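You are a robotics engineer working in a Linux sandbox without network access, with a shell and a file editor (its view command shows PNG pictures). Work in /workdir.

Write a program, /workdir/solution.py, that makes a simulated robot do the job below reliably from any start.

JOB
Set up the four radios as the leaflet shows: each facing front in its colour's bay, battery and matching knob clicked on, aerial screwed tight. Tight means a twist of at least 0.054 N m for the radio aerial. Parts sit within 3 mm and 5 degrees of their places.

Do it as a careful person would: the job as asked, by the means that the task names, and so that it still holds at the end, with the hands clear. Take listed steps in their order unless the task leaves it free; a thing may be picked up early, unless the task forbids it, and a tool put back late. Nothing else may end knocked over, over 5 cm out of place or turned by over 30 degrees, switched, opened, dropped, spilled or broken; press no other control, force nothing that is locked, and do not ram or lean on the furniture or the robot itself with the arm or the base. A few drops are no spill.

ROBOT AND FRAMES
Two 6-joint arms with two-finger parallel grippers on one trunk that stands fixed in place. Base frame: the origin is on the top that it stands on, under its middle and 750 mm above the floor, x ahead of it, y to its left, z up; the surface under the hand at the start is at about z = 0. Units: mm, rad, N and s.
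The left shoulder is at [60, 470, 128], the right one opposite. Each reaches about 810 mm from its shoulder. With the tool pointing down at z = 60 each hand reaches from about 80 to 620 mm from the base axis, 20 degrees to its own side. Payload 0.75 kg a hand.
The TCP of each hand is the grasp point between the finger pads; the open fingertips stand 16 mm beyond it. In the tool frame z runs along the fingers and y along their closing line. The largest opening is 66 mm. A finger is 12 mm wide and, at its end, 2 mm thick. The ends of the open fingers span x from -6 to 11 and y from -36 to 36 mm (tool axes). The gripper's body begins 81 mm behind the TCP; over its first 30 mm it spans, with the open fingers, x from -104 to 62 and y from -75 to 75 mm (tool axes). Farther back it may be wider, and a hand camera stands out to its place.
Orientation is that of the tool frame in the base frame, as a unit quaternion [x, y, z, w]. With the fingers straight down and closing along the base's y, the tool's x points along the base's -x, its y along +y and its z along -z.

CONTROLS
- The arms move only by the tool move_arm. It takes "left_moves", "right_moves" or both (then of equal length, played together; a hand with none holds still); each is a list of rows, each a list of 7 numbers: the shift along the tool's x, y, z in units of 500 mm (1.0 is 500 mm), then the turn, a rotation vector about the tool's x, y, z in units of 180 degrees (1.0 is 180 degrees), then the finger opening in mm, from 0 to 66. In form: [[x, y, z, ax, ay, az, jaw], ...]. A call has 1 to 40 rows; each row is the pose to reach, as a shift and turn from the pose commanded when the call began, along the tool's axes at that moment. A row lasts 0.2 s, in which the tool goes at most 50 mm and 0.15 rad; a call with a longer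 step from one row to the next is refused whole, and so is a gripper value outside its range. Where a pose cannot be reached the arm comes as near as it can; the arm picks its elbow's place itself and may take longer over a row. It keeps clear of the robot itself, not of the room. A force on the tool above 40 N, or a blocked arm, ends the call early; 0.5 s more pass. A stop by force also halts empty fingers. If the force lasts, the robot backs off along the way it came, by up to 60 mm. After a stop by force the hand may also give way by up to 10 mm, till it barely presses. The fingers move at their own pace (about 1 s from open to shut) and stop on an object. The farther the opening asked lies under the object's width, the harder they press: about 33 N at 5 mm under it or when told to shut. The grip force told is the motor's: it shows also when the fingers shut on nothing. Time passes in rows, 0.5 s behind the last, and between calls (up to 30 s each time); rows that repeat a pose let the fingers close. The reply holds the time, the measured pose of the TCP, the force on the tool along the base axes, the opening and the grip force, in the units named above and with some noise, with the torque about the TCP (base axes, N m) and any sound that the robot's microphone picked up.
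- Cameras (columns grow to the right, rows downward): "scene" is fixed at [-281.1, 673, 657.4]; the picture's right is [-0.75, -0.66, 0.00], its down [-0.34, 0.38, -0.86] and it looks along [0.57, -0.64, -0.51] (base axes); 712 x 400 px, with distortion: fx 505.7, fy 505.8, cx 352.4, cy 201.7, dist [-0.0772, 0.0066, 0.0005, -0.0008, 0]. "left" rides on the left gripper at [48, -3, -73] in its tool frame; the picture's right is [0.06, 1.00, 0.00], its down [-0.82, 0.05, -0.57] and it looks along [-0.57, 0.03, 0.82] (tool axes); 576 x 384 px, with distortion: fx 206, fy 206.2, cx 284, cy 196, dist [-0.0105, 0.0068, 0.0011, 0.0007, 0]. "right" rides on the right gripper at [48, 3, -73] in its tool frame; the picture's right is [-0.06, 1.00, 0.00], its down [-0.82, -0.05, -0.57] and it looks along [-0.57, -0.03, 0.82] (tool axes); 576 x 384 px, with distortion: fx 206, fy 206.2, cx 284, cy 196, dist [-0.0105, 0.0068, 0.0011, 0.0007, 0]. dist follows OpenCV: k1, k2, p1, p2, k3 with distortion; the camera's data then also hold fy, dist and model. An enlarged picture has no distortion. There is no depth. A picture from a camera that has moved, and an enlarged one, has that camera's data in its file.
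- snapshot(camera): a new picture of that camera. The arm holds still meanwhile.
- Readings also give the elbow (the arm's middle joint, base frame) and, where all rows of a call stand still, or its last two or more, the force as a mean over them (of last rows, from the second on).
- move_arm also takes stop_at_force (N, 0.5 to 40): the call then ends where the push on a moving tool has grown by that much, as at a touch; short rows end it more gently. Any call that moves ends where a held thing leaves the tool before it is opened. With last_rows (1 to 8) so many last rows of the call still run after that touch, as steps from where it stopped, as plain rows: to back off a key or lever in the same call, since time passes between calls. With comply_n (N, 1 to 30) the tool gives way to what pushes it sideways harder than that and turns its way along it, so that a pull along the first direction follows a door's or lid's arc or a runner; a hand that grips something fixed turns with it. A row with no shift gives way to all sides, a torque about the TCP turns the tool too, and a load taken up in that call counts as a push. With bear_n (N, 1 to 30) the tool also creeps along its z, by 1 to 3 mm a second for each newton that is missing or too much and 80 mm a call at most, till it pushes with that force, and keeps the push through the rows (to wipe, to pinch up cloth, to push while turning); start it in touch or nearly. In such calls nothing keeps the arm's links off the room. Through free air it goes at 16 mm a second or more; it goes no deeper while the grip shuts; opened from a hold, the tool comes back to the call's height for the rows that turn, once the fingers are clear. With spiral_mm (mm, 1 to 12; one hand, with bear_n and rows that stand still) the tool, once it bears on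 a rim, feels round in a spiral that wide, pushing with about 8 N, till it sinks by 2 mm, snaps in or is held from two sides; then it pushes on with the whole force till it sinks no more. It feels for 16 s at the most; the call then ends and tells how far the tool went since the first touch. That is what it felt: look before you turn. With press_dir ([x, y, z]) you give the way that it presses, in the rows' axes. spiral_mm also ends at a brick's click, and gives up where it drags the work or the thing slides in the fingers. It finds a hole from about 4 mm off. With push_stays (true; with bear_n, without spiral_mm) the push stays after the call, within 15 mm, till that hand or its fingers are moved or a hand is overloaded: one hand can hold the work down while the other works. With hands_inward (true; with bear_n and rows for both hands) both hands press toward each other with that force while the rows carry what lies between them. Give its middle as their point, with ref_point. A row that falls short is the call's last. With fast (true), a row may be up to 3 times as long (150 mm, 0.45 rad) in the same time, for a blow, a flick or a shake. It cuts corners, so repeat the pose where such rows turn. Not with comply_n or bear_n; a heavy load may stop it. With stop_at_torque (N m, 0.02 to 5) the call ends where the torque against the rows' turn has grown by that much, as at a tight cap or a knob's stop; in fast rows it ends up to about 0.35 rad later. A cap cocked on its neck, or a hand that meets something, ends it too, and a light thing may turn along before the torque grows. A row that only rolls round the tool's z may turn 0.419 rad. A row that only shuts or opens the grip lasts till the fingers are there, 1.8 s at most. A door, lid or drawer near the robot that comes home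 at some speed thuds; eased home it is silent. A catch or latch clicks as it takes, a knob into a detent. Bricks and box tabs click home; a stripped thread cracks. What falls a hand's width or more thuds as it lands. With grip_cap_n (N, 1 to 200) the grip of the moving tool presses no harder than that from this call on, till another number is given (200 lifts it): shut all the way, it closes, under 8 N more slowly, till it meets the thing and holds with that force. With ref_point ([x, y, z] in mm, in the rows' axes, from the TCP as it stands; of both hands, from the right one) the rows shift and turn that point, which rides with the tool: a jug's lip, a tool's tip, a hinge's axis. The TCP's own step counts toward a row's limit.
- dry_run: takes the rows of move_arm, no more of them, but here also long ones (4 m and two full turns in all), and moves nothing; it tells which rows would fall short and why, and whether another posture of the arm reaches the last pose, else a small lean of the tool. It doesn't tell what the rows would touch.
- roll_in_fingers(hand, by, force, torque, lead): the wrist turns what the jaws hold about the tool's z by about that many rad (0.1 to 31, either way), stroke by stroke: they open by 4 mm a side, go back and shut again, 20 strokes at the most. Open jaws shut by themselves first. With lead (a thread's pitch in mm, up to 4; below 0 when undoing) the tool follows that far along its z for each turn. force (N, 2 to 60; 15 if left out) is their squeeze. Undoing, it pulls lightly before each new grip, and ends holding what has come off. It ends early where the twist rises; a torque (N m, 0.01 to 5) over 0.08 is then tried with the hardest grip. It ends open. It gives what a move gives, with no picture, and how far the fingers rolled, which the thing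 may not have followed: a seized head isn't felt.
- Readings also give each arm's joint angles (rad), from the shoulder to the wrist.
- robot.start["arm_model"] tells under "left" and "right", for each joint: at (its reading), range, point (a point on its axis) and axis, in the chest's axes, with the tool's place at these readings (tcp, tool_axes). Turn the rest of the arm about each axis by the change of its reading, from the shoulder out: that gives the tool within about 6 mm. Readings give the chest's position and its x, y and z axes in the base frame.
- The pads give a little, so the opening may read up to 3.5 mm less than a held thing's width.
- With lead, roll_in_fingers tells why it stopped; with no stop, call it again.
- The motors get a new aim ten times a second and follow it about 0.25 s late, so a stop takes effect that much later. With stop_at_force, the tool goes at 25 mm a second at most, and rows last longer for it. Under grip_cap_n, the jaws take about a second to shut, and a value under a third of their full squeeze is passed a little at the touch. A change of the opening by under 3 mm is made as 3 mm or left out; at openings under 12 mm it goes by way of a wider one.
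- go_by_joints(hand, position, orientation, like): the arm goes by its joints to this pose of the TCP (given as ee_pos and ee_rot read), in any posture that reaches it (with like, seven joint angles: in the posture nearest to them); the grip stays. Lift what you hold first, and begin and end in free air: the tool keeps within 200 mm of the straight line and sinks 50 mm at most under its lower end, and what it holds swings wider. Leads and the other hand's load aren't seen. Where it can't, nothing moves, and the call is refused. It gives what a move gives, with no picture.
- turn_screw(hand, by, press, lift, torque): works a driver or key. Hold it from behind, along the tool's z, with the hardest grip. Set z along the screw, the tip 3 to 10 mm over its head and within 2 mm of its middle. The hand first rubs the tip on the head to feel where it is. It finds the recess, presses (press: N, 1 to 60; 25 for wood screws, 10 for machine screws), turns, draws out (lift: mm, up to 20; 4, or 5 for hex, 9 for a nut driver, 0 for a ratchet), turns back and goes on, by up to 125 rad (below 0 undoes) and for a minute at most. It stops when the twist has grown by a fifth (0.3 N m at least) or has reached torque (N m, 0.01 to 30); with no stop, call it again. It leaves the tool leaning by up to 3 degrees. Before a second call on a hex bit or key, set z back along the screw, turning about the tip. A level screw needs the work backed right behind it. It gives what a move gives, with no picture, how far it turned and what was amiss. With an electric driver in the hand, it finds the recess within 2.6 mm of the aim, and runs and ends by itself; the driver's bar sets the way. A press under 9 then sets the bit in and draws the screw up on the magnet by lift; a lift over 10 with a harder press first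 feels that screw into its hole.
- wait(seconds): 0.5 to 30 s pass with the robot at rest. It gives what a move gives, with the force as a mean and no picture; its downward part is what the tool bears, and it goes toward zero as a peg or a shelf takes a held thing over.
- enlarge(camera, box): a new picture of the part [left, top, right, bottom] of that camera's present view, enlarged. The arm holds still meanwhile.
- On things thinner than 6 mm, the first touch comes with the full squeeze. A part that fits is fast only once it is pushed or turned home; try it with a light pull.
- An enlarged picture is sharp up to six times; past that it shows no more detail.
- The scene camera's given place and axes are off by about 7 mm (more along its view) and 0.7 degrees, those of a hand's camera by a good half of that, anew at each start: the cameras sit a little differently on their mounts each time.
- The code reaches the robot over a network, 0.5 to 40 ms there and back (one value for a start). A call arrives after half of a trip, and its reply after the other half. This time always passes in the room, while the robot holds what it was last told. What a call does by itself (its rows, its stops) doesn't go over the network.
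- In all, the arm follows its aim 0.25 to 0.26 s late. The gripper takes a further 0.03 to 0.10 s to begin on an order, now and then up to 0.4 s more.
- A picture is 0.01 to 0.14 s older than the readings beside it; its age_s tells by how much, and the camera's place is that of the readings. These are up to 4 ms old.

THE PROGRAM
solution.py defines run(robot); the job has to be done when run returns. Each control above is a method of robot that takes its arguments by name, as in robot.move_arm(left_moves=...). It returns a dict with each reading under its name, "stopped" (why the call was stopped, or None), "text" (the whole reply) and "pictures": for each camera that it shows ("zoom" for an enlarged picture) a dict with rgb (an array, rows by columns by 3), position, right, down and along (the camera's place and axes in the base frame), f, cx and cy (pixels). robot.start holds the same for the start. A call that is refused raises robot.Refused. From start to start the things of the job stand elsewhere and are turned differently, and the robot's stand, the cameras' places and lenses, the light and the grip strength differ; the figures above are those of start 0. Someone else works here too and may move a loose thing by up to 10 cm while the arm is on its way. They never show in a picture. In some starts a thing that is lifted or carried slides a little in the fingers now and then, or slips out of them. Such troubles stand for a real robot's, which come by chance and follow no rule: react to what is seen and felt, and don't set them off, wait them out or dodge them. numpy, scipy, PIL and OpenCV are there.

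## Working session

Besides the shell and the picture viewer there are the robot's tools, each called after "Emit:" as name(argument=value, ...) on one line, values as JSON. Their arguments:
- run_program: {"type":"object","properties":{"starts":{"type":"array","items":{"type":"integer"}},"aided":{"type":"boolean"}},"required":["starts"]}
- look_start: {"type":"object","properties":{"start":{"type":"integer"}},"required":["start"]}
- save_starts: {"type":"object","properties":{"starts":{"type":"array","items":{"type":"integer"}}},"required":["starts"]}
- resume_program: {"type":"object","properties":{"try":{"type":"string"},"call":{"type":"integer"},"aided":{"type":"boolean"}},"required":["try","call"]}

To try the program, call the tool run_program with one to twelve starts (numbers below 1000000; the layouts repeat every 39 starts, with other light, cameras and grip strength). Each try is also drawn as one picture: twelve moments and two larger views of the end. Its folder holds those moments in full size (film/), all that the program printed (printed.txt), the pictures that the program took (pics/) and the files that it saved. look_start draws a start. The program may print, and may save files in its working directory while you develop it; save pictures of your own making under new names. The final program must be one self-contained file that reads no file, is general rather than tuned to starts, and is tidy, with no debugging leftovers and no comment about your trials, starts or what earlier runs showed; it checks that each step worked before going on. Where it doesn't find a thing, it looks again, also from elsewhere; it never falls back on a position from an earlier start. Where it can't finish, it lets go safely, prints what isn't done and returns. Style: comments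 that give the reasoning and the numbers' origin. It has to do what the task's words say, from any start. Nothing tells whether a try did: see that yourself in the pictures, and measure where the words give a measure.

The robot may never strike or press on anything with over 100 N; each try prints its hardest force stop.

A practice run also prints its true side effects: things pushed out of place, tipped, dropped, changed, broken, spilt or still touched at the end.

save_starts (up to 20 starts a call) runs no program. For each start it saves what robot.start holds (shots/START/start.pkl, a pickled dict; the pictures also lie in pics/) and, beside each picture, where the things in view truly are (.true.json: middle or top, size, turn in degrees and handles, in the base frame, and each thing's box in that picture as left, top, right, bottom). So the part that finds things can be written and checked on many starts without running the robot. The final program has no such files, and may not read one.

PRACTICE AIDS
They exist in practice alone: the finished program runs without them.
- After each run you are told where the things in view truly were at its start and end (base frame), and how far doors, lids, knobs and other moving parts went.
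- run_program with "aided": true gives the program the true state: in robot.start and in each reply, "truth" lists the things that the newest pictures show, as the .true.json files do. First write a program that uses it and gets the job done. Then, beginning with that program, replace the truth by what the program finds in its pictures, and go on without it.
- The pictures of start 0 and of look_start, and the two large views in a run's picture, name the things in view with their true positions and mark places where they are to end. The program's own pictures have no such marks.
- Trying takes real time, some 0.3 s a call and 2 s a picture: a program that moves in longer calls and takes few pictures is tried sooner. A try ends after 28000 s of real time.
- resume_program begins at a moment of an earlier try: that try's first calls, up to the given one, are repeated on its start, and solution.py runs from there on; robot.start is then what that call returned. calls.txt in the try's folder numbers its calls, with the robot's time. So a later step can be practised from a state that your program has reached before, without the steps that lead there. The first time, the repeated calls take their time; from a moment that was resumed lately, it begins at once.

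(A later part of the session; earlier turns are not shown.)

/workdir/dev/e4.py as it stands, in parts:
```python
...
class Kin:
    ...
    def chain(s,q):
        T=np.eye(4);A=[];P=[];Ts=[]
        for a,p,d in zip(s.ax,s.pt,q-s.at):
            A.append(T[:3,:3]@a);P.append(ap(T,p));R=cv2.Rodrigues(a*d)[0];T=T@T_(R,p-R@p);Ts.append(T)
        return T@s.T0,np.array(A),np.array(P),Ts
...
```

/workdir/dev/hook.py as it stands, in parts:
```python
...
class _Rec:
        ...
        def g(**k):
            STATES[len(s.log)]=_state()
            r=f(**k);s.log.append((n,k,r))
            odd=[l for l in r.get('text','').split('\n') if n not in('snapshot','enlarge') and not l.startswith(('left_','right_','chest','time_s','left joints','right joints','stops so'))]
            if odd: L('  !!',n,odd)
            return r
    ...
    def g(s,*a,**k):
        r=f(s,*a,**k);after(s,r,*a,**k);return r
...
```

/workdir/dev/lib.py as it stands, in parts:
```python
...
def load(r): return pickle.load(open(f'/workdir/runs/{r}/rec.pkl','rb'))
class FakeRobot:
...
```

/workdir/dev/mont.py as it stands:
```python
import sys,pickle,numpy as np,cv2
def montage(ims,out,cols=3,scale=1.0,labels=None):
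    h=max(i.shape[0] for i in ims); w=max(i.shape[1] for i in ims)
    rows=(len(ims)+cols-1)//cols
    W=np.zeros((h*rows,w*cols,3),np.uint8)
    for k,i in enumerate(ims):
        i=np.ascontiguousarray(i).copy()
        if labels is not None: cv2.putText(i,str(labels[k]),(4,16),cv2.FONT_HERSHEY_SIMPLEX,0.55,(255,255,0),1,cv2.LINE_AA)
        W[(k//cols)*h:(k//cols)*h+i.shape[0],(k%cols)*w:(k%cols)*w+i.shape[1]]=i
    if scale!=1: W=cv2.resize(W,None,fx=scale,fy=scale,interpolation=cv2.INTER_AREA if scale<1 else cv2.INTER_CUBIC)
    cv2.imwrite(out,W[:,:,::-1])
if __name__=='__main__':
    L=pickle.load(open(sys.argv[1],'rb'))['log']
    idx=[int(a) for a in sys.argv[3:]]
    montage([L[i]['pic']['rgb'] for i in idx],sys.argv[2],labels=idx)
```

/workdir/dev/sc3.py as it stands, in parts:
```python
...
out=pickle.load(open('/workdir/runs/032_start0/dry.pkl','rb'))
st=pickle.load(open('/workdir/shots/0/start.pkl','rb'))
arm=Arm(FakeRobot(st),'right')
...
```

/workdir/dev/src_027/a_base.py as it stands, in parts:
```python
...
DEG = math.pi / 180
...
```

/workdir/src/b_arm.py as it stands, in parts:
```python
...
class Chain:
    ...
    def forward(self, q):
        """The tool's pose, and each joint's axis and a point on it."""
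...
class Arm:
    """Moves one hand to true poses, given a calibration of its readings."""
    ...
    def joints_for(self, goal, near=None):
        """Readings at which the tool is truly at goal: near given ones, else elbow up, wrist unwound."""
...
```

```bash
cd /workdir/dev; cat > sc5.py <<'E'
from lib import *
out=pickle.load(open('/workdir/runs/033_start0/dry.pkl','rb'))
st=pickle.load(open('/workdir/shots/0/start.pkl','rb'))
arm=Arm(FakeRobot(st),'right')
Ts=np.array([T for _,T,_ in out]);jaw=np.array([j for *_,j in out]);kind=np.array([k for k,*_ in out])
E=np.array([arm.chain.forward(arm.joints_for(T))[2][2] for T in Ts]);S=np.array([60,-470,128.])
def seg(p,a,b):
    a=np.broadcast_to(a,(len(p),3))[:,None];b=np.broadcast_to(b,(len(p),3))[:,None]
    t=np.clip(np.sum((p-a)*(b-a),-1)/np.sum((b-a)**2,-1),0,1);return np.linalg.norm(p-a-t[...,None]*(b-a),axis=-1)
names='yr zr R1 xc zc R2 xb zb R3 R4 R5 R6 lean rm hf rf hb rb hs rs ru'.split()
v0=np.array([55,-95,25, 45,-75,20, -60,-110,20, 35,35,8, 18,25,60,50, 10,90,140,65,30.])
def gaps(v):
    yr,zr,R1,xc,zc,R2,xb,zb,R3,R4,R5,R6,lean,rm,hf,rf,hb,rb,hs,rs,ru=v
    P=np.array([(0,yr,zr),(0,-yr,zr),(0,yr/2,zr),(0,-yr/2,zr),(xc,0,zc),(xb,0,zb),(0,0,-110),(0,0,-150),(0,0,-200),(0,0,10),(0,0,10),(0,0,-40),(0,0,-40)],float)
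    P=np.repeat(P[None],len(Ts),0);P[:,-4:,1]=np.outer(jaw/2,[1,-1,1,-1])
    R=np.array([R1]*4+[R2,R3,R4,R4,R5,R6,R6,R6+8,R6+8])
    W=np.einsum('nij,nkj->nki',Ts[:,:3,:3],P)+Ts[:,None,:3,3]
    a=np.array([0,0,100.]);G=np.array([seg(W,a,a+600*np.array([-math.sin(lean*DEG),0,math.cos(lean*DEG)]))-rm,seg(W,-100*Z,hf*Z)-rf,
       seg(W,S-300*Z,S+(hb-128)*Z)-rb,seg(W,S-128*Z,S+(hs-128)*Z)-rs,seg(W,S,E)-ru])-R
    return G
f=lambda v:np.r_[gaps(v).min((0,2)),0.05*(v-v0)]
best=None;rng=np.random.default_rng(0)
for t in range(12):
    r=least_squares(f,v0+rng.normal(size=len(v0))*8*(t>0),loss='soft_l1',f_scale=4)
    if best is None or r.cost<best.cost: best=r
print(dict(zip(names,best.x.round(0))));g=gaps(best.x);res=g.min((0,2))
for k in (0,1): print(k,(kind==k).sum(),np.percentile(res[kind==k],[0,1,5,25,50,75,95,99,100]))
import collections
print(sorted(collections.Counter(np.unravel_index(g[:,i].argmin(),g[:,i].shape) for i in range(len(Ts))).items()).__repr__().replace('np.int64',''))
for i in np.argsort(-res)[:12]: print(kind[i],res[i].round(),Ts[i][:3,3],Ts[i][:3,2],Ts[i][:3,0],np.array(np.unravel_index(g[:,i].argmin(),g[:,i].shape)))
E
python sc5.py
```

```text
{'yr': np.float64(39.0), 'zr': np.float64(-58.0), 'R1': np.float64(37.0), 'xc': np.float64(52.0), 'zc': np.float64(-82.0), 'R2': np.float64(12.0), 'xb': np.float64(-90.0), 'zb': np.float64(-119.0), 'R3': np.float64(29.0), 'R4': np.float64(41.0), 'R5': np.float64(26.0), 'R6': np.float64(8.0), 'lean': np.float64(20.0), 'rm': np.float64(15.0), 'hf': np.float64(23.0), 'rf': np.float64(52.0), 'hb': np.float64(24.0), 'rb': np.float64(115.0), 'hs': np.float64(112.0), 'rs': np.float64(47.0), 'ru': np.float64(42.0)}
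0 280 [-34.09 -19.78 -15.77  -6.01   0.29   5.26  13.5   20.35  22.18]
1 245 [-23.59 -13.64  -7.49  -2.41  -0.09   2.94   9.57  13.24  17.98]
[(((0), (0)), 56), (((0), (1)), 14), (((0), (2)), 3), (((0), (3)), 1), (((0), (4)), 28), (((0), (5)), 46), (((0), (7)), 2), (((0), (8)), 3), (((0), (9)), 5), (((0), (10)), 5), (((1), (0)), 35), (((1), (1)), 12), (((1), (2)), 2), (((1), (3)), 2), (((1), (4)), 1), (((1), (5)), 1), (((1), (9)), 17), (((1), (10)), 12), (((2), (0)), 64), (((2), (1)), 55), (((2), (2)), 1), (((2), (3)), 4), (((2), (4)), 14), (((2), (5)), 6), (((2), (9)), 39), (((2), (10)), 52), (((4), (0)), 8), (((4), (1)), 10), (((4), (4)), 2), (((4), (5)), 2), (((4), (9)), 8), (((4), (10)), 15)]
0 22.0 [  -1.47 -350.7    99.97] [ 0.06  0.05 -1.  ] [-0.09 -0.99 -0.05] [ 2 10]
0 22.0 [  24.43 -328.07   91.53] [-0.   -0.07 -1.  ] [-0.71 -0.7   0.05] [2 1]
0 21.0 [ 192.29 -521.28   89.64] [-0.36  0.17 -0.92] [ 0.31 -0.91 -0.29] [2 9]
0 20.0 [   7.98 -339.16   79.12] [ 0.74  0.09 -0.67] [-0.26 -0.88 -0.4 ] [ 2 10]
0 19.0 [ 131.32 -430.13  191.99] [ 0.4  -0.49 -0.77] [ 0.2  -0.78  0.6 ] [4 0]
0 19.0 [  94.77 -407.09  205.12] [ 0.64 -0.25 -0.73] [-0.63  0.39 -0.68] [4 1]
0 18.0 [ 179.51 -385.58   97.61] [ 0.  0. -1.] [-0.54  0.84  0.  ] [2 1]
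1 18.0 [ 36.59 -78.03  49.95] [-0.08  0.26 -0.96] [-0.99  0.1   0.11] [1 9]
0 17.0 [ 122.89 -464.45  198.38] [ 0.25 -0.27 -0.93] [-0.52  0.77 -0.36] [4 1]
0 17.0 [  36.32 -425.89  189.29] [-0.43 -0.13 -0.89] [ 0.44 -0.89 -0.09] [4 9]
0 17.0 [  52.04 -337.11   96.96] [ 0.31 -0.25 -0.92] [-0.5   0.78 -0.38] [ 2 10]
1 17.0 [ 66.23 -60.23  35.1 ] [-0.4   0.32 -0.86] [0.47 0.88 0.11] [ 1 10]
```

```bash
cd /workdir; cat src/d_vision.py
```

```text
# ---------------------------------------------------------------- pictures

def finger_corners(width):
    """One finger's corners in the tool frame, at its tip and well back, on the side of +y."""
    y = width / 2
    return np.array([(-2.4, y, 16), (7.6, y, 16), (-2.4, y + 2, 16), (7.6, y + 2, 16),
                     (-16, y, -65), (28, y, -65), (-16, y + 32, -65), (30, y + 32, -65)])


class View:
    """A hand camera's picture, with the joint readings at which it was taken."""

    def __init__(self, arm, picture):
        self.arm, self.width = arm, arm.width
        self.q = arm.chain.solve(camera_pose(picture) @ inverse(arm.mount), arm.q)
        self.focal = np.array([picture['f'], picture.get('fy', picture['f'])])
        self.centre = np.array([picture['cx'], picture['cy']])
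        self.dist = picture.get('dist')
        image = cv2.GaussianBlur(picture['rgb'].astype(np.float32), (0, 0), 0.7)
        self.size = np.array(image.shape[1::-1])
        if arm.white is None:
            arm.white = self.table_colour(image)
        self.image = image / arm.white      # the table reads 1 in each channel, whatever the light
        self.tints = {}
        self.update()

    @staticmethod
    def table_colour(image):
        """In an overview, the table is the brighter of the nearly colourless things above the fingers."""
        pixels = image[:len(image) // 3].reshape(-1, 3)
        pixels = pixels[pixels.min(1) >= min(0.78, np.quantile(pixels.min(1) / (pixels.max(1) + 1), 0.8))
                        * (pixels.max(1) + 1)]
        light = pixels.sum(1)
        return np.median(pixels[light >= 0.8 * np.quantile(light, 0.9)], 0).astype(np.float32)

    def update(self):
        """Takes over the arm's present calibration."""
        self.tool = self.arm.tool_at(self.q)
        self.T = self.tool @ self.arm.eye()
        mask = np.zeros(self.image.shape[:2], np.uint8)
        for side in (-1, 1):
            corners = apply(inverse(self.arm.eye()), finger_corners(self.width) * (1, side, 1))
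            cv2.fillConvexPoly(mask, cv2.convexHull(self.project(corners).astype(np.int32)), 1)
        self.fingers = cv2.dilate(mask, np.ones((3 + 2 * int(self.focal[0] / 150),) * 2, np.uint8))

    def project(self, points):
        """From the camera frame to pixels."""
        xy = points[..., :2] / np.maximum(points[..., 2:], 1.0)
        if self.dist is not None:
            k1, k2, p1, p2 = self.dist[:4]
            r2 = np.minimum(np.sum(xy * xy, -1, keepdims=True), 4.0)
            xy = xy * (1 + k1 * r2 + k2 * r2 * r2 + 2 * (xy @ (p2, p1))[..., None]) + r2 * (p2, p1)
        return self.centre + self.focal * xy

    def pixels(self, points):
        return self.project(apply(inverse(self.T), points))

    def on_level(self, pixel, z):
        """Where the line of sight through a pixel meets that height (the slight distortion left out)."""
        ray = self.T[:3, :3] @ np.r_[(pixel - self.centre) / self.focal, 1]
        return self.T[:3, 3] + ray * (z - self.T[2, 3]) / min(ray[2], -0.01)

    def shows(self, pixels, in_front=False):
        """Which pixels lie in the picture and clear of the fingers, or are known to be in front of them."""
        inside = np.all((pixels > 3) & (pixels < self.size - 4), -1)
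        u, v = np.moveaxis(np.clip(pixels, 0, self.size - 1).astype(int), -1, 0)
        return inside & ((self.fingers[v, u] == 0) | in_front)

    @staticmethod
    def sample(image, pixels):
        pixels = np.ascontiguousarray(pixels, np.float32)
        return cv2.remap(image, pixels, None, cv2.INTER_LINEAR, borderMode=cv2.BORDER_REPLICATE)

    def tint(self, name):
        """How well each pixel fits a colour, from 0 to 1. Yellow needs a high saturation to part it
        from the boards' wood, whose hue is near."""
        if name not in self.tints:
            hue, saturation, value = cv2.split(cv2.cvtColor(self.image, cv2.COLOR_RGB2HSV))
            if name == 'black':
                fit = (0.42 - value) / 0.12
            elif name == 'grey':
                fit = np.minimum((0.26 - saturation) / 0.1, (value - 0.3) / 0.1)
            else:
                middle, spread, least = {'red': (2, 18, 0.35), 'yellow': (50, 14, 0.58), 'green': (135, 45, 0.25),
                                         'blue': (222, 30, 0.33), 'wood': (33, 14, 0.18)}[name]
                off = np.abs((hue - middle + 180) % 360 - 180)
                fit = np.minimum.reduce([(spread - off) / 5, (saturation - least) / 0.1, (value - 0.15) / 0.08])
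            self.tints[name] = np.clip(fit, 0, 1).astype(np.float32)
        return self.tints[name]

    def outline(self, part, T, others):
        """The edges of part, standing at T, that this picture should show, in the part's frame."""
        eye = apply(inverse(T), self.T[:3, 3])
        points, along, out, silhouette = part.shape.outline(eye)
        world = apply(T, points)
        # Nothing between the fingers is hidden by them, but black shows only against the gap, and only in outline.
        black = part.tint == 'black'
        between = np.abs(apply(inverse(self.tool), world)[:, 1]) < self.width / 2 + (-0.5 if black else 2)
        keep = self.shows(self.pixels(world), between) & (points[:, 2] >= part.buried - 0.5) & (silhouette | (not black))
        keep[keep] = ~part.shape.hides(points[keep], eye)
        for other in others:
            if other is not part and keep.any():
                back = inverse(other.T if other.in_hand is None else self.tool @ other.in_hand)
                keep[keep] = ~other.shape.hides(apply(back, world[keep]), apply(back, self.T[:3, 3]), 0.5)
        return points[keep], along[keep], out[keep], silhouette[keep]

    def edges_near(self, pixels, normals, reach, dark=False):
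        """For each pixel the offset along its normal to the likeliest edge, and that edge's contrast.
        For a dark thing, only edges count that get lighter along the normal."""
        offsets = np.arange(-reach - 1.5, reach + 1.51, 0.5)
        lines = pixels[:, None] + offsets[:, None] * normals[:, None]
        sideways = normals[:, None, ::-1] * (1, -1)
        profile = sum(self.sample(self.image, lines + k * sideways) for k in (-1.5, 0, 1.5)) / 3
        slope = profile[:, 2:] - profile[:, :-2]
        slope = np.linalg.norm(np.maximum(slope, 0) if dark else slope, axis=2)
        before, peak, after = slope[:, :-2], slope[:, 1:-1], slope[:, 2:]
        offsets = offsets[2:-2]
        merit = np.where((peak >= before) & (peak > after), np.sqrt(peak) * np.exp(-0.5 * (offsets / reach) ** 2), 0)
        best = np.arange(len(merit)), merit.argmax(1)
        between = (before[best] - after[best]) / np.minimum(before[best] - 2 * peak[best] + after[best], -1e-9)
        return offsets[best[1]] + np.clip(between, -1, 1) / 4, np.where(merit[best] > 0, peak[best], 0)


def normals_in_picture(view, to_camera, points, along, out=None):
    """The pixels of edge points and the edges' normals there, on the side of `out` if that is given."""
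    pixels = view.project(apply(to_camera, points))
    normals = unit(view.project(apply(to_camera, points + 0.2 * along)) - pixels)[:, ::-1] * (-1, 1)
    if out is not None:
        normals[np.sum(normals * (view.project(apply(to_camera, points + out)) - pixels), 1) < 0] *= -1
    return pixels, normals


def spread(across, up, tilt, yaw):
    """Uncertainty of a part's pose, in mm and degrees."""
    return np.array([across, across, up, tilt * DEG, tilt * DEG, yaw * DEG])


class Sighting:
    """A part's pose fitted to the edges in one picture, starting from a guess that is good to within
    the first of reaches (mm). The fit is held toward `expected` by the uncertainty `doubt`."""

    def __init__(self, view, part, guess, doubt, others=(), reaches=(2.0, 1.2, 0.8, 0.5, 0.5), expected=None):
        self.view, self.part, self.T = view, part, guess
        self.support, self.count = 0.0, 0
        expected = guess if expected is None else expected
        for reach in reaches:
            points, along, out, silhouette = view.outline(part, self.T, others)
            if len(points) < 12:
                self.support = 0.0
                return
            to_camera = inverse(view.T) @ self.T
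            pixels, normals = normals_in_picture(view, to_camera, points, along, out)
            scale = view.focal[0] / np.median(apply(to_camera, points)[:, 2])       # pixels per mm
            offsets, contrast = view.edges_near(pixels, normals, max(2.0, reach * scale), part.tint == 'black')
            slopes = np.stack([np.sum((view.project(apply(to_camera, points + 0.01 * axis)) - pixels) * normals, 1)
                               for axis in (X, Y, Z)], 1) / 0.01
            J = np.c_[slopes, np.cross(points, slopes)]
            # An edge is good to a fraction of a pixel plus what the shapes lack; one that is faint,
            # or a crease in a rounded surface, counts for less.
            noise = (0.7 + 0.3 * scale) * np.where(silhouette | (part.shape is CHARGER), 1.0, 2.0)
            trust = np.clip((contrast - 0.015) / 0.04, 0, 1) / noise ** 2
            off, step = to_twist(inverse(expected) @ self.T), np.zeros(6)
            for _ in range(4):
                weights = trust / (1 + ((offsets - J @ step) / max(0.6, reach * scale / 2.5)) ** 2)
                H = J.T @ (J * weights[:, None])
                step = np.linalg.solve(H + np.diag(doubt ** -2.0), J.T @ (weights * offsets) - off / doubt ** 2)
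            self.T = self.T @ from_twist(step)
            rest = offsets - J @ step
            self.support = np.mean((np.abs(rest) < max(0.9, 0.45 * scale)) & (contrast > 0.025))
        self.count = len(points)
        self.in_camera = inverse(view.T) @ self.T
        # What this picture alone says of the pose, as six equations, none trusted beyond 0.2 mm or 0.1 degrees.
        floor = spread(0.2, 0.2, 0.1, 0.1)
        u, s, v = np.linalg.svd(J * floor * np.sqrt(weights)[:, None], full_matrices=False)
        self.rows = (s / np.hypot(1, s))[:, None] * v / floor
        self.rest = u.T @ (rest * np.sqrt(weights)) / np.hypot(1, s)

    def misfit(self, in_camera):
        return self.rows @ to_twist(inverse(self.in_camera) @ in_camera) - self.rest


def scan(views, part, T, slides, others=()):
    """Slides the part's outline over a lattice of shifts. Gives the best score and pose; the score is
    near 1 if the outline lies on edges, with the part's colour inside and not outside."""
    step = np.linalg.norm(slides[1] - slides[0])
    total, weight = np.zeros(len(slides)), 1e-6
    for view in views:
        points, along, out, silhouette = view.outline(part, T, others)
        eye = apply(inverse(T), view.T[:3, 3])
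        # A view that shows little of the outline says little, or a part could be "found" behind any other.
        whole, _, _, rim = part.shape.outline(eye)
        share = min(1.0, 1.4 * silhouette.sum() / np.sum(rim & (whole[:, 2] >= part.buried - 0.5)))
        silhouette &= ~part.shape.hides(eye + 3 * (points + 2 * out - eye), eye)    # not against itself
        pick = np.linspace(0, len(points) - 1, min(len(points), 110)).astype(int)
        if silhouette[pick].sum() < 6:
            continue
        points, along, out, silhouette = points[pick], along[pick], out[pick], silhouette[pick]
        to_camera = inverse(view.T) @ T
        _, normals = normals_in_picture(view, to_camera, points, along, out)
        gap = max(1.5, step * view.focal[0] / np.median(apply(to_camera, points)[:, 2]))
        slid = view.pixels(apply(T, points) + slides[:, None])
        inner, outer = slid - gap * normals, slid + gap * normals
        contrast = np.linalg.norm(view.sample(view.image, inner) - view.sample(view.image, outer), axis=2)
        tint = view.tint(part.tint)
        border = (view.sample(tint, inner) * (1 - 0.7 * view.sample(tint, outer)))[:, silhouette]
        total += share * (0.4 * np.minimum(contrast / 0.2, 1).mean(1) + 0.6 * border.mean(1))
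        weight += share
    best = total.argmax()
    return total[best] / max(weight, 0.35 * len(views)), shift(*slides[best]) @ T


def ground_grid(middle, reach, level):
    """Points 3 mm apart, up to reach from middle along x and y."""
    line = np.arange(-reach, reach, 3.0)
    return np.stack(np.meshgrid(middle[0] + line, middle[1] + line, [level], indexing='ij'), -1)[:, :, 0]


def tint_map(views, tint, grid, probes):
    """For each grid point, how well the views show that colour at the probes' offsets from it."""
    total, seen = 0.0, 0.0
    for view, probe in itertools.product(views, probes):
        pixels = view.pixels(grid + probe)
        shown = view.shows(pixels)
        total, seen = total + shown * view.sample(view.tint(tint), pixels), seen + shown
    return total / (seen + 0.3)


def likely_spots(views, part, grid, count):
    """Up to count grid points where all views show the part's colour along an upright line and
    something else around it."""
    height, radius = part.shape.height, 16 if part.shape.is_round else 42
    core = tint_map(views, part.tint, grid, [f * height * Z for f in (0.45, 0.65, 0.85)])
    ring = tint_map(views, part.tint, grid, [turn(Z * a * DEG) @ (radius, 0, 0.65 * height) for a in range(0, 360, 60)])
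    merit = cv2.GaussianBlur(core - 0.8 * ring, (0, 0), radius / 16)
    spots = []
    while len(spots) < count and merit.max() > 0.2:
        spots.append(grid[np.unravel_index(merit.argmax(), merit.shape)])
        merit[np.linalg.norm(grid - spots[-1], axis=2) < 0.7 * radius] = 0
    return spots


def search(views, part, spots, others=(), yaws=range(0, 360, 15)):
    """The best standing pose of the part near each spot, with its score, best first."""
    found = []
    for spot in spots:
        if part.shape.is_round:
            _, T = scan(views, part, shift(*spot), lattice(9, 1.5), others)
            found.append(scan(views, part, T, lattice(2, 1), others))
            continue
        rough = [scan(views, part, upright(*spot, yaw * DEG), lattice(15, 3), others) for yaw in yaws]
        rough.sort(key=lambda hit: -hit[0])
        found.append(max((scan(views, part, T @ upright(0, 0, 0, yaw * DEG), lattice(3, 1), others)
                          for _, T in rough[:4] for yaw in (-8, -4, 0, 4, 8)), key=lambda hit: hit[0]))
    return sorted(found, key=lambda hit: -hit[0])


class EdgeMap:
    """Where a view has edges, by direction and spread over reach mm, so that very many poses can be
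    tried quickly. What the fingers and the known parts cover is left out."""

    DIRECTIONS = 12

    def __init__(self, view, part, others, reach):
        self.view = view
        covered = view.fingers.copy()
        for other in others:
            for hull in other.shape.hulls if other is not part and other.tint else ():
                seen = apply(inverse(view.T) @ other.T, hull)
                if seen[:, 2].min() > 20:
                    cv2.fillConvexPoly(covered, cv2.convexHull(view.project(seen).astype(np.int32)), 1)
        covered[[0, -1]] = covered[:, [0, -1]] = 1
        self.open = cv2.dilate(covered, np.ones((3, 3), np.uint8)) == 0
        # A battery hardly stands out from the table, so a step of 0.075 in brightness counts in full.
        gx, gy = (cv2.Sobel(view.image, -1, *order, scale=1 / 4) for order in ((1, 0), (0, 1)))
        cos2, sin2 = (cv2.GaussianBlur(np.sum(g, 2), (0, 0), 0.8) for g in (gx * gx - gy * gy, 2 * gx * gy))
        strength = self.open * np.clip((np.hypot(cos2, sin2) ** 0.5 - 0.025) / 0.05, 0, 1)
        radius = max(1, round(reach * view.focal[0] / view.T[2, 3]))
        disc = cv2.getStructuringElement(cv2.MORPH_ELLIPSE, (2 * radius + 1,) * 2)

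        def widened(image):
            return cv2.GaussianBlur(cv2.dilate(image.astype(np.float32), disc), (0, 0), radius / 2) * self.open

        self.edges = np.array([widened(strength * np.maximum(np.cos(np.arctan2(sin2, cos2) - angle), 0) ** 4)
                               for angle in np.arange(self.DIRECTIONS) * 2 * math.pi / self.DIRECTIONS])
        self.inside = widened(view.tint(part.tint))
        self.outside = widened(1 - view.tint(part.tint) * (part.tint != 'grey'))


def sweep(maps, part, T, slides):
    """Like scan, for a part in any attitude and on edge maps: the best score and pose."""
    shape, found, shown = part.shape, 0.0, 0.0
    core = np.concatenate([hull.mean(0) + 0.6 * (hull[::len(hull) // 8] - hull.mean(0)) for hull in shape.hulls[:2]])
    for edge_map in maps:
        view = edge_map.view
        eye = apply(inverse(T), view.T[:3, 3])
        points, along, out, silhouette = shape.outline(eye)
        pick = np.flatnonzero(~shape.hides(points, eye) & (silhouette | (part.tint == 'grey')))
        pick = pick[np.linspace(0, len(pick) - 1, 48).astype(int)]
        _, normals = normals_in_picture(view, inverse(view.T) @ T, points[pick], along[pick])
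        direction = np.round(np.arctan2(*normals.T[::-1]) / math.pi * EdgeMap.DIRECTIONS).astype(int) % EdgeMap.DIRECTIONS
        values, counts = [], []
        for probes, image, layer in ((points[pick], edge_map.edges, (direction,)), (core, edge_map.inside, ()),
                                     ((points + 3 * out)[pick[::3]], edge_map.outside, ())):
            pixels = np.clip(view.pixels(apply(T, probes) + slides[:, None]) + 0.5, 0, view.size - 1).astype(int)
            where = pixels[..., 1], pixels[..., 0]
            values.append(image[layer + where].mean(1))
            counts.append(edge_map.open[where].mean(1))
        found, shown = found + np.array(values), shown + np.array(counts)
    score = np.prod(found / (shown + 0.15), 0)
    return score.max(), shift(*slides[score.argmax()]) @ T


def attitudes(part):
    """For each way in which a part may come to rest, its poses all round, over the origin."""
    tips = {'radio': (90 * X, -90 * X, 90 * Y, -90 * Y),
            'battery': (30 * X, -30 * X, 55 * X, -55 * X, 90 * X, 90 * Y, 110 * Y, 70 * Y)}.get(part.name, (90 * X,))
    return [[upright(0, 0, 0, yaw * DEG) @ part.shape.resting(turn(tip * DEG))
             for yaw in (range(0, 360, 15) if tip.any() or not part.shape.is_round else (0,))] for tip in (0 * X, *tips)]


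def fit_pose(views, part, T, others):
    """Fits a pose that is good to some millimetres to several views at once. Gives its merit and the
    pose: the share of its edges that were found, and more or less for a dark patch seen or missed."""
    doubt = spread(5, 5, 8, 8)
    for reach in (5, 4, 3, 2, 1.5, 1):
        sightings = [s for s in (Sighting(view, part, T, doubt, others, (reach,)) for view in views) if s.count]
        rows = np.concatenate([s.rows for s in sightings] + [np.diag(1 / doubt)])
        errors = np.concatenate([s.misfit(inverse(s.view.T) @ T) for s in sightings] + [np.zeros(6)])
        T = T @ from_twist(np.linalg.lstsq(rows, -errors, rcond=None)[0])
    sightings = [Sighting(view, part, T, spread(0.5, 0.5, 0.5, 0.5), others, (1.5, 1, 0.7)) for view in views]
    whole = sum(len(part.shape.outline(apply(inverse(T), view.T[:3, 3]))[0]) for view in views)
    support = sum(s.support * s.count for s in sightings) / max(sum(s.count for s in sightings), 0.35 * whole)
    signs = []
    for sighting in sightings if part.shape.telltale else ():
        (points, normal), view = part.shape.telltale, sighting.view
        pixels = view.pixels(apply(sighting.T, points))
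        if unit(apply(inverse(T), view.T[:3, 3]) - points.mean(0)) @ normal > 0.2 and view.shows(pixels).all():
            light = view.sample(view.image, pixels[None]).max(2)
            signs.append(0.1 if np.quantile(light, 0.06) < 0.62 * np.median(light) else -0.1)
    return support + max(signs, default=0.0), T


def identify(views, part, T, others):
    """The best of the poses that the part may have near T, and its merit, from close views."""
    maps = [EdgeMap(view, part, others, 2.0) for view in views]
    middle = apply(T, part.shape.middle)
    slides = np.concatenate([lattice(12, 4) + z * Z for z in (-6, 0, 6)])
    hits = [sweep(maps, part, shift(*middle - apply(A, part.shape.middle)) @ A, slides)
            for ring in attitudes(part) for A in ring]
    fits = [fit_pose(views, part, T, others) for T in [T] + [T for _, T in sorted(hits, key=lambda hit: -hit[0])[:6]]]
    T = max(fits, key=lambda fit: fit[0])[1]
    # The outlines are nearly the same after half a turn about any of the part's axes.
    flips = [shift(*part.shape.middle) @ pose(turn(math.pi * axis)) @ shift(*-part.shape.middle) for axis in (X, Y, Z)]
    return max(fits + [fit_pose(views, part, T @ flip, others) for flip in flips], key=lambda fit: fit[0])


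def board_outline(views, near):
    """A board's pose but for a half turn: its rectangle has wood just inside and, unlike a wooden
    floor, none just outside. None if there is no such place."""
    grid = ground_grid(near, 240, 0.0)
    wood = tint_map(views, 'wood', grid, [BOARD_TOP * Z]).astype(np.float32)
    cells, hits = ground_grid((0, 0), 180, 0.0), []
    for yaw in np.arange(0, 180, 2) * DEG:
        beyond = np.max(np.abs(cells @ turn(Z * yaw))[..., :2] - BOARD.boxes[0][1][:2], -1)
        kernel = -np.sign(beyond) * (np.abs(beyond) < 10)
        merit = cv2.filter2D(wood, -1, kernel / np.sum(kernel > 0), borderType=cv2.BORDER_CONSTANT)
        hits.append((merit.max(), upright(*grid[np.unravel_index(merit.argmax(), merit.shape)], yaw)))
    score, T = max(hits, key=lambda hit: hit[0])
    return T if score > 0.3 else None


def charger_from_labels(view):
    """The charger's pose as this view sees it, from two or more of its labels; None without them.
    Good to some millimetres even before the arm is calibrated."""
    blobs = []
    for colour, x in zip(COLOURS, BAY_X):
        mask = (view.tint(colour) > 0.5).astype(np.uint8)
        for contour in cv2.findContours(mask, cv2.RETR_EXTERNAL, cv2.CHAIN_APPROX_NONE)[0]:
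            if len(contour) < 30 or not view.shows(contour[:, 0]).all():
                continue
            flat = np.array([view.on_level(p, CHARGER_TOP)[:2] for p in contour[::2, 0]], np.float32)
            middle, sides, _ = cv2.minAreaRect(flat)
            if 40 < max(sides) < 66 and 15 < min(sides) < 30 and cv2.contourArea(flat) > 0.75 * np.prod(sides):
                blobs.append((x, np.array(middle)))
    best = []
    for (x1, p1), (x2, p2) in itertools.combinations(blobs, 2):
        if x1 != x2 and abs(np.linalg.norm((p2 - p1) / (x2 - x1)) - 1) < 0.2:
            row = [(x, p) for x, p in blobs if np.linalg.norm(p1 + (x - x1) * (p2 - p1) / (x2 - x1) - p) < 14]
            if len(row) > len(best):
                best = row
    if not best:
        return None
    (x1, p1), (x2, p2) = best[0], best[-1]
    guess = upright(*p1, 0, math.atan2(*(p2 - p1)[::-1])) @ shift(-x1, -LABEL_Y)
    labels = np.array([(x, LABEL_Y, CHARGER_TOP) for x, _ in best])
    pixels = view.pixels([(*p, CHARGER_TOP) for _, p in best])
    loose = spread(30, 10, 2, 10) if not view.arm.cal[:6].any() else spread(30, 3, 0.6, 10)

    def misfit(v):
        return np.r_[(view.pixels(apply(guess @ from_twist(v * loose), labels)) - pixels).ravel() / 0.5, v]

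    return guess @ from_twist(least_squares(misfit, np.zeros(6)).x * loose)


def calibrate_mount(arm, views):
    """Finds how the camera sits on the hand from three edges of each finger: the tip, the far inner
    edge and the near outer edge."""
    lines = []
    for view in views:
        y = view.width / 2
        ends = [((-1.6, y, 16), (6.8, y, 16)), ((-2.7, y, 14), (-7.2, y, -14)), ((8.1, y + 2.4, 14), (15.1, y + 11.3, -14))]
        points = np.concatenate([np.linspace(a, b, 14) for a, b in ends])
        along = np.repeat([unit(np.subtract(b, a)) for a, b in ends], 14, 0)
        lines.append((np.r_[points, points * (1, -1, 1)], np.r_[along, along * (1, -1, 1)]))

    def contrast(move):
        total = 0.0
        for view, (points, along) in zip(views, lines):
            pixels, normals = normals_in_picture(view, inverse(arm.mount @ shift(*move)), points, along)
            inner, outer = (view.sample(view.tint('black'), pixels[None] + k * normals) for k in (-5, 5))
            total += np.abs(inner - outer).sum()
        return total

    mount = np.zeros(6)
    for radius, step in ((12, 2.0), (2, 0.7)):
        line = np.arange(-radius, radius + 0.01, step)
        mount[:3] = max((mount[:3] + move for move in itertools.product(line, repeat=3)), key=contrast)
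    for reach in (8, 5, 3, 3):
        targets = []
        for view, (points, along) in zip(views, lines):
            pixels, normals = normals_in_picture(view, inverse(arm.mount @ from_twist(mount)), points, along)
            offsets, strength = view.edges_near(pixels, normals, reach)
            targets.append((pixels + offsets[:, None] * normals, normals * (strength > 0.03)[:, None]))

        def misfit(v):
            back = inverse(arm.mount @ from_twist(v))
            return np.concatenate([np.sum((view.project(apply(back, points)) - pixels) * normals, 1)
                                   for view, (points, _), (pixels, normals) in zip(views, lines, targets)]
                                  + [v / Arm.SPREAD[12:18]])

        mount = least_squares(misfit, mount, loss='soft_l1', x_scale=Arm.SPREAD[12:18]).x
    arm.cal[12:18] = mount
    arm.mount_misfit = misfit
    return np.median(np.abs(misfit(mount)))


def calibrate(arm, sightings, movable):
    """Fits the arm's calibration, and the places of the movable parts, to all its sightings."""
    count = len(arm.cal)
    views = {s.view for s in sightings}
    scales = np.r_[Arm.SPREAD, np.tile([30, 30, 10 * DEG], len(movable))]

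    def places(v):
        moved = {part: part.T @ upright(x, y, 0, yaw) for part, (x, y, yaw) in zip(movable, v[count:].reshape(-1, 3))}
        return {s.part: moved.get(s.part, s.part.T) for s in sightings}

    def misfit(scaled):
        v = scaled * scales
        cameras = {view: inverse(arm.tool_at(view.q, v[:count]) @ arm.eye(v[:count])) for view in views}
        at = places(v)
        errors = [s.misfit(cameras[s.view] @ at[s.part]) for s in sightings]
        # A sighting that is far off, as of a part that was moved since, loses its say.
        errors = [e * (1 + e @ e / 20) ** -0.4 for e in errors]
        fingers = arm.mount_misfit(v[12:18])
        return np.concatenate(errors + [0.5 * fingers / (1 + fingers ** 2) ** 0.25, scaled])

    start = np.r_[arm.cal, np.zeros(3 * len(movable))] / scales
    v = least_squares(misfit, start, max_nfev=15, ftol=1e-3, diff_step=1e-5).x * scales
    arm.cal = v[:count]
    for part, T in places(v).items():
        part.T = T
    for view in views:
        view.update()
```

```bash
cd /workdir; grep -n "MISHAP\|TURN\|FOUND\|DROP\|IDENT\|install\|left the\|thud" runs/031_start1/log.txt | cut -c1-170 | head -42; echo;  grep -n "MISHAP\|TURN\|FOUND\|DROP\|IDENT\|install\|left the\|thud" runs/031_start9/log.txt | grep -v "stopped on" | cut -c1-170 | head -90
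```

```text
3:[56] install red radio charger
25:[97] install green radio charger
47:[136] install yellow radio charger
52:[151] DROP yellow radio
53:[152]   MISHAP the yellow radio is not where it was __init__ dropped
54:[175]   IDENT 3 views merit 0.30 [320.9 340.4  45.7] tilt 87
55:[185]   IDENT 4 views merit 0.32 [313.6 346.   74.7] tilt 2
56:[200]   IDENT 4 views merit 0.24 [300.9 322.1  52.5] tilt 3
57:[218]   IDENT 4 views merit 0.35 [306.9 348.2  60.5] tilt 5
58:[282]   MISHAP the yellow radio was not found find g
59:[285]   MISHAP the yellow radio was not found install _install
60:[285] install blue radio charger
65:[301] DROP blue radio
66:[302]   MISHAP the blue radio is not where it was __init__ dropped
67:[323]   IDENT 4 views merit 0.88 [373.  190.5  64.2] tilt 0
68:[323]   FOUND AGAIN blue radio [373.2 190.5  62.2] tilt 0 yaw -88 buried 0.0
97:[391] install battery green radio
102:[406] DROP battery
103:[407]   MISHAP the battery is not where it was __init__ dropped
104:[432]   IDENT 3 views merit 0.95 [ 345.2 -310.6   25.5] tilt 97
105:[432]   FOUND AGAIN battery [ 345.2 -310.6   25.5] tilt 97 yaw -107 buried 0.0
106:[432]   TURN battery right merit 15.6 open 66 pick z [ 3.2 -1.3 -9.4] x up 0.34 goal [ 123.  -294.8    8.5] tilt 90 z [-2.3  4.  -8.9]
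113:[466]   TURN battery right merit 14.9 open 66 pick z [ 3.2 -5.6 -7.7] x up 0.64 goal [ 100. -255.    0.] tilt 0 z [-3.8  6.6 -6.4]
118:[483]   MISHAP the right arm was stopped on its way move turn_up
121:[485]   MISHAP the right arm was stopped on its way move rise
124:[487]   MISHAP the right arm was stopped on its way move rise
127:[489]   MISHAP the right arm was stopped on its way move rise
130:[491]   MISHAP the right arm was stopped on its way move rise
133:[493]   MISHAP the right arm was stopped on its way move rise
136:[495]   MISHAP the right arm was stopped on its way move rise

3:[56] install red radio charger
27:[98] install green radio charger
32:[113]   !! move_arm ['stopped in row 5 (right hand): the held thing left the tool; the commanded pose is now the measured one']
33:[113]   MISHAP the green radio is not where it was __init__ dropped
34:[140]   IDENT 4 views merit 0.87 [ 371.3 -305.8   64. ] tilt 0
35:[140]   FOUND AGAIN green radio [ 371.5 -305.8   62.2] tilt 0 yaw -91 buried 0.0
64:[199] install yellow radio charger
86:[238] install blue radio charger
91:[252]   !! move_arm ['heard: thud', 'stopped in row 8 (left hand): the held thing left the tool; the commanded pose is now the measured one']
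92:[252]   MISHAP the blue radio is not where it was __init__ dropped
93:[288]   IDENT 4 views merit 0.91 [372.6 192.2  62.8] tilt 0
94:[288]   FOUND AGAIN blue radio [372.6 192.3  62.2] tilt 0 yaw -4 buried 0.0
123:[359] install battery green radio
128:[373] DROP battery
129:[374]   MISHAP the battery is not where it was __init__ dropped
130:[395]   IDENT 4 views merit 0.56 [ 304.5 -150.9   45.5] tilt 3
131:[404]   IDENT 4 views merit 0.52 [ 304.5 -170.1   62.7] tilt 94
132:[415]   IDENT 3 views merit 0.96 [ 264.5 -335.4   35.1] tilt 102
133:[415]   FOUND AGAIN battery [ 264.5 -335.4   35.1] tilt 102 yaw -36 buried 0.0
134:[415]   TURN battery right merit 10.7 open 66 pick z [-5.2 -4.2 -7.5] x up -0.63 goal [ 154.8 -203.     8.5] tilt 90 z [-6.9  4.  -6.1]
141:[449]   TURN battery right merit 14.9 open 66 pick z [ 5.6 -3.2 -7.7] x up 0.64 goal [115. -90.   0.] tilt 0 z [ 6.6  3.8 -6.4]
172:[529] install battery blue radio
196:[578] install battery red radio
202:[594] DROP battery
203:[595]   MISHAP the battery is not where it was __init__ dropped
204:[616]   IDENT 4 views merit 0.51 [306.4 252.6  60.4] tilt 4
205:[629]   IDENT 4 views merit 0.35 [187.2 383.9  36.6] tilt 3
206:[638]   IDENT 4 views merit 0.40 [306.9 260.5  62.5] tilt 7
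207:[656]   IDENT 4 views merit 0.39 [307.6 249.5  49.9] tilt 100
208:[669]   IDENT 4 views merit 0.42 [263.8 388.   33.7] tilt 5
209:[682]   IDENT 4 views merit 0.60 [315.6 392.1  23.7] tilt 93
210:[698]   IDENT 2 views merit 0.56 [304.9  11.5  22.4] tilt 172
211:[709]   IDENT 3 views merit 0.60 [303.4 -32.6  34.3] tilt 1
212:[714]   IDENT 2 views merit 0.48 [297.8  10.4  66.8] tilt 93
213:[736]   IDENT 4 views merit 0.34 [234.9 389.9  20.1] tilt 88
214:[745]   IDENT 4 views merit 0.24 [141.2 394.9  66. ] tilt 168
215:[757]   IDENT 4 views merit 0.23 [-59.5 259.6  38.3] tilt 24
234:[783] install battery yellow radio
236:[786]   MISHAP the battery is not where it was __init__ pick
237:[808]   IDENT 4 views merit 0.69 [306.3 229.6  68.4] tilt 61
238:[814]   IDENT 3 views merit 0.40 [305.8  51.1  37.6] tilt 3
239:[823]   IDENT 4 views merit 0.43 [305.9 253.2  59.9] tilt 7
240:[838]   IDENT 2 views merit 0.53 [305.4  -3.9  32.2] tilt 0
241:[847]   IDENT 4 views merit 0.50 [306.  197.4  60.3] tilt 5
242:[858]   IDENT 3 views merit 0.62 [303.3 -33.1  33.9] tilt 1
243:[877]   IDENT 4 views merit 0.70 [306.3 229.7  68.3] tilt 61
244:[886]   IDENT 4 views merit 0.68 [306.7 265.   85.8] tilt 117
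245:[899]   IDENT 4 views merit 0.47 [274.6 391.7  18.9] tilt 83
264:[924] install green knob green radio
286:[944] install blue knob blue radio
308:[964] install red knob red radio
313:[978] DROP red knob
314:[979]   MISHAP the red knob is not where it was __init__ dropped
315:[1004]   IDENT 3 views merit 1.07 [258.6 315.8  17.9] tilt 90
316:[1004]   FOUND AGAIN red knob [258.6 315.8  17.9] tilt 90 yaw 121 buried 0.0
317:[1004]   TURN red knob left merit 12.7 open 30.5 pick z [ 6.6  3.9 -6.4] x up -0.77 goal [107.7 295.7   8.5] tilt 90 z [ 6.6  3.9 -6.4]
325:[1040]   TURN red knob left merit 15.2 open 30.5 pick z [  0.   0. -10.] x up 0.00 goal [125.7 112.3   8.5] tilt 90 z [ -0.   0. -10.]
333:[1074]   TURN red knob right merit 9.5 open 23.5 pick z [-3.9  6.6 -6.4] x up -0.77 goal [130. -90.   0.] tilt 0 z [ 5.5  3.3 -7.7]
359:[1155] install yellow knob yellow radio
379:[1195] install aerial green radio
412:[1259] install aerial blue radio
450:[1329] install aerial red radio
455:[1345]   !! move_arm ['stopped in row 8 (left hand): the held thing left the tool; the commanded pose is now the measured one']
456:[1345]   MISHAP the aerial is not where it was __init__ dropped
457:[1374]   IDENT 4 views merit 0.69 [160.5 403.8   6.2] tilt 90
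458:[1400]   IDENT 4 views merit 0.68 [160.2 403.9   6.3] tilt 89
459:[1414]   IDENT 3 views merit 0.41 [180.3 419.8   8. ] tilt 91
460:[1440]   IDENT 4 views merit 0.67 [160.1 403.7   5.9] tilt 89
461:[1457]   IDENT 4 views merit 0.40 [160.1 400.2  20.5] tilt 115
462:[1492]   IDENT 4 views merit 0.49 [219.8  61.9   5.3] tilt 90
463:[1509]   IDENT 4 views merit 0.35 [209.7  25.5  23.3] tilt 100
464:[1514]   IDENT 1 views merit 0.55 [ 59.2 -11.   71.7] tilt 124
465:[1549]   IDENT 4 views merit 0.48 [ 207.1 -182.5    3.6] tilt 90
466:[1566]   IDENT 4 views merit 0.39 [248.5 -76.7  35.2] tilt 90
467:[1583]   IDENT 4 views merit 0.47 [207.7 -28.3   5.5] tilt 90
468:[1609]   IDENT 4 views merit 0.35 [ 244.2 -226.5   16.9] tilt 113
469:[1626]   IDENT 4 views merit 0.73 [ 281.  -223.3    6.3] tilt 89
470:[1640]   IDENT 4 views merit 0.56 [ 292.7 -209.    64.9] tilt 4
471:[1665]   IDENT 4 views merit 0.46 [ 207.6 -186.     2.6] tilt 91
472:[1665]   FOUND AGAIN aerial [160.5 403.8   6.2] tilt 90 yaw 130 buried 0.0
473:[1665]   TURN aerial left merit 8.6 open 21 pick z [-4.9 -4.1 -7.7] x up 0.64 goal [141.9 315.5   7. ] tilt 90 z [-5.5 -3.2 -7.7]
477:[1673]   TURN aerial left merit 8.6 open 21 pick z [-4.9 -4.1 -7.7] x up 0.64 goal [141.9 315.5   7. ] tilt 90 z [-5.5 -3.2 -7.7]
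481:[1680]   TURN aerial left merit 8.6 open 21 pick z [-4.9 -4.1 -7.7] x up 0.64 goal [141.9 315.5   7. ] tilt 90 z [-5.5 -3.2 -7.7]
485:[1687]   TURN aerial left merit 8.6 open 21 pick z [-4.9 -4.1 -7.7] x up 0.64 goal [141.9 315.5   7. ] tilt 90 z [-5.5 -3.2 -7.7]
489:[1694]   TURN aerial left merit 8.6 open 21 pick z [-4.9 -4.1 -7.7] x up 0.64 goal [141.9 315.5   7. ] tilt 90 z [-5.5 -3.2 -7.7]
494:[1701] install aerial yellow radio
499:[1716] DROP aerial
500:[1717]   MISHAP the aerial is not where it was __init__ dropped
501:[1746]   IDENT 4 views merit 0.35 [252.9  84.8  55.1] tilt 10
502:[1763]   IDENT 4 views merit 0.97 [ 91.  339.7   7.4] tilt 90
```

```bash
cd /workdir/dev; cat > pv.py <<'E'
from lib import *
run=sys.argv[1];st,log,notes=load(run);ims=[];lab=[]
for i in range(int(sys.argv[2]),int(sys.argv[3])):
    n,k,r=log[i]
    if n in sys.argv[4].split(','):
        ims.append(list(r['pictures'].values())[0]['rgb']);lab.append(str(i))
        if len(sys.argv)>5: print(i,[(t['name'][:12],*map(round,t['centre']),round(t['yaw']),t.get('tilt')) for t in r.get('truth') or [] if any(w in t['name'] for w in sys.argv[5].split(','))])
montage(ims[:9],'pics/a.png',labels=lab,scale=0.8 if len(ims)>4 else 1)
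E
python pv.py 031_start1 152 186 enlarge "yellow crew,battery"
```

```text
166 [('yellow crew ', 319, 341, 66, -93, 25), ('radio batter', 297, -422, 55, -90, 0), ('radio batter', 280, 317, 56, -88, 10), ('radio batter', 297, -302, 55, -90, 0), ('radio batter', 290, 197, 55, -88, 0)]
170 [('yellow crew ', 319, 341, 66, -93, 25), ('radio batter', 297, -422, 55, -90, 0), ('radio batter', 280, 317, 56, -88, 10), ('radio batter', 297, -302, 55, -90, 0), ('radio batter', 290, 197, 55, -88, 0)]
174 [('yellow crew ', 319, 341, 66, -93, 25), ('radio batter', 297, -422, 55, -90, 0), ('radio batter', 280, 317, 56, -88, 10), ('radio batter', 297, -302, 55, -90, 0), ('radio batter', 290, 197, 55, -88, 0)]
177 [('yellow crew ', 319, 341, 66, -93, 25), ('radio batter', 297, -422, 55, -90, 0), ('radio batter', 280, 317, 56, -88, 10), ('radio batter', 297, -302, 55, -90, 0), ('radio batter', 290, 197, 55, -88, 0)]
179 [('yellow crew ', 319, 341, 66, -93, 25), ('radio batter', 297, -422, 55, -90, 0), ('radio batter', 280, 317, 56, -88, 10), ('radio batter', 297, -302, 55, -90, 0), ('radio batter', 290, 197, 55, -88, 0)]
181 [('yellow crew ', 319, 341, 66, -93, 25), ('radio batter', 297, -422, 55, -90, 0), ('radio batter', 280, 317, 56, -88, 10), ('radio batter', 297, -302, 55, -90, 0), ('radio batter', 290, 197, 55, -88, 0)]
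184 [('yellow crew ', 319, 341, 66, -93, 25), ('radio batter', 297, -422, 55, -90, 0), ('radio batter', 280, 317, 56, -88, 10), ('radio batter', 297, -302, 55, -90, 0), ('radio batter', 290, 197, 55, -88, 0)]
```

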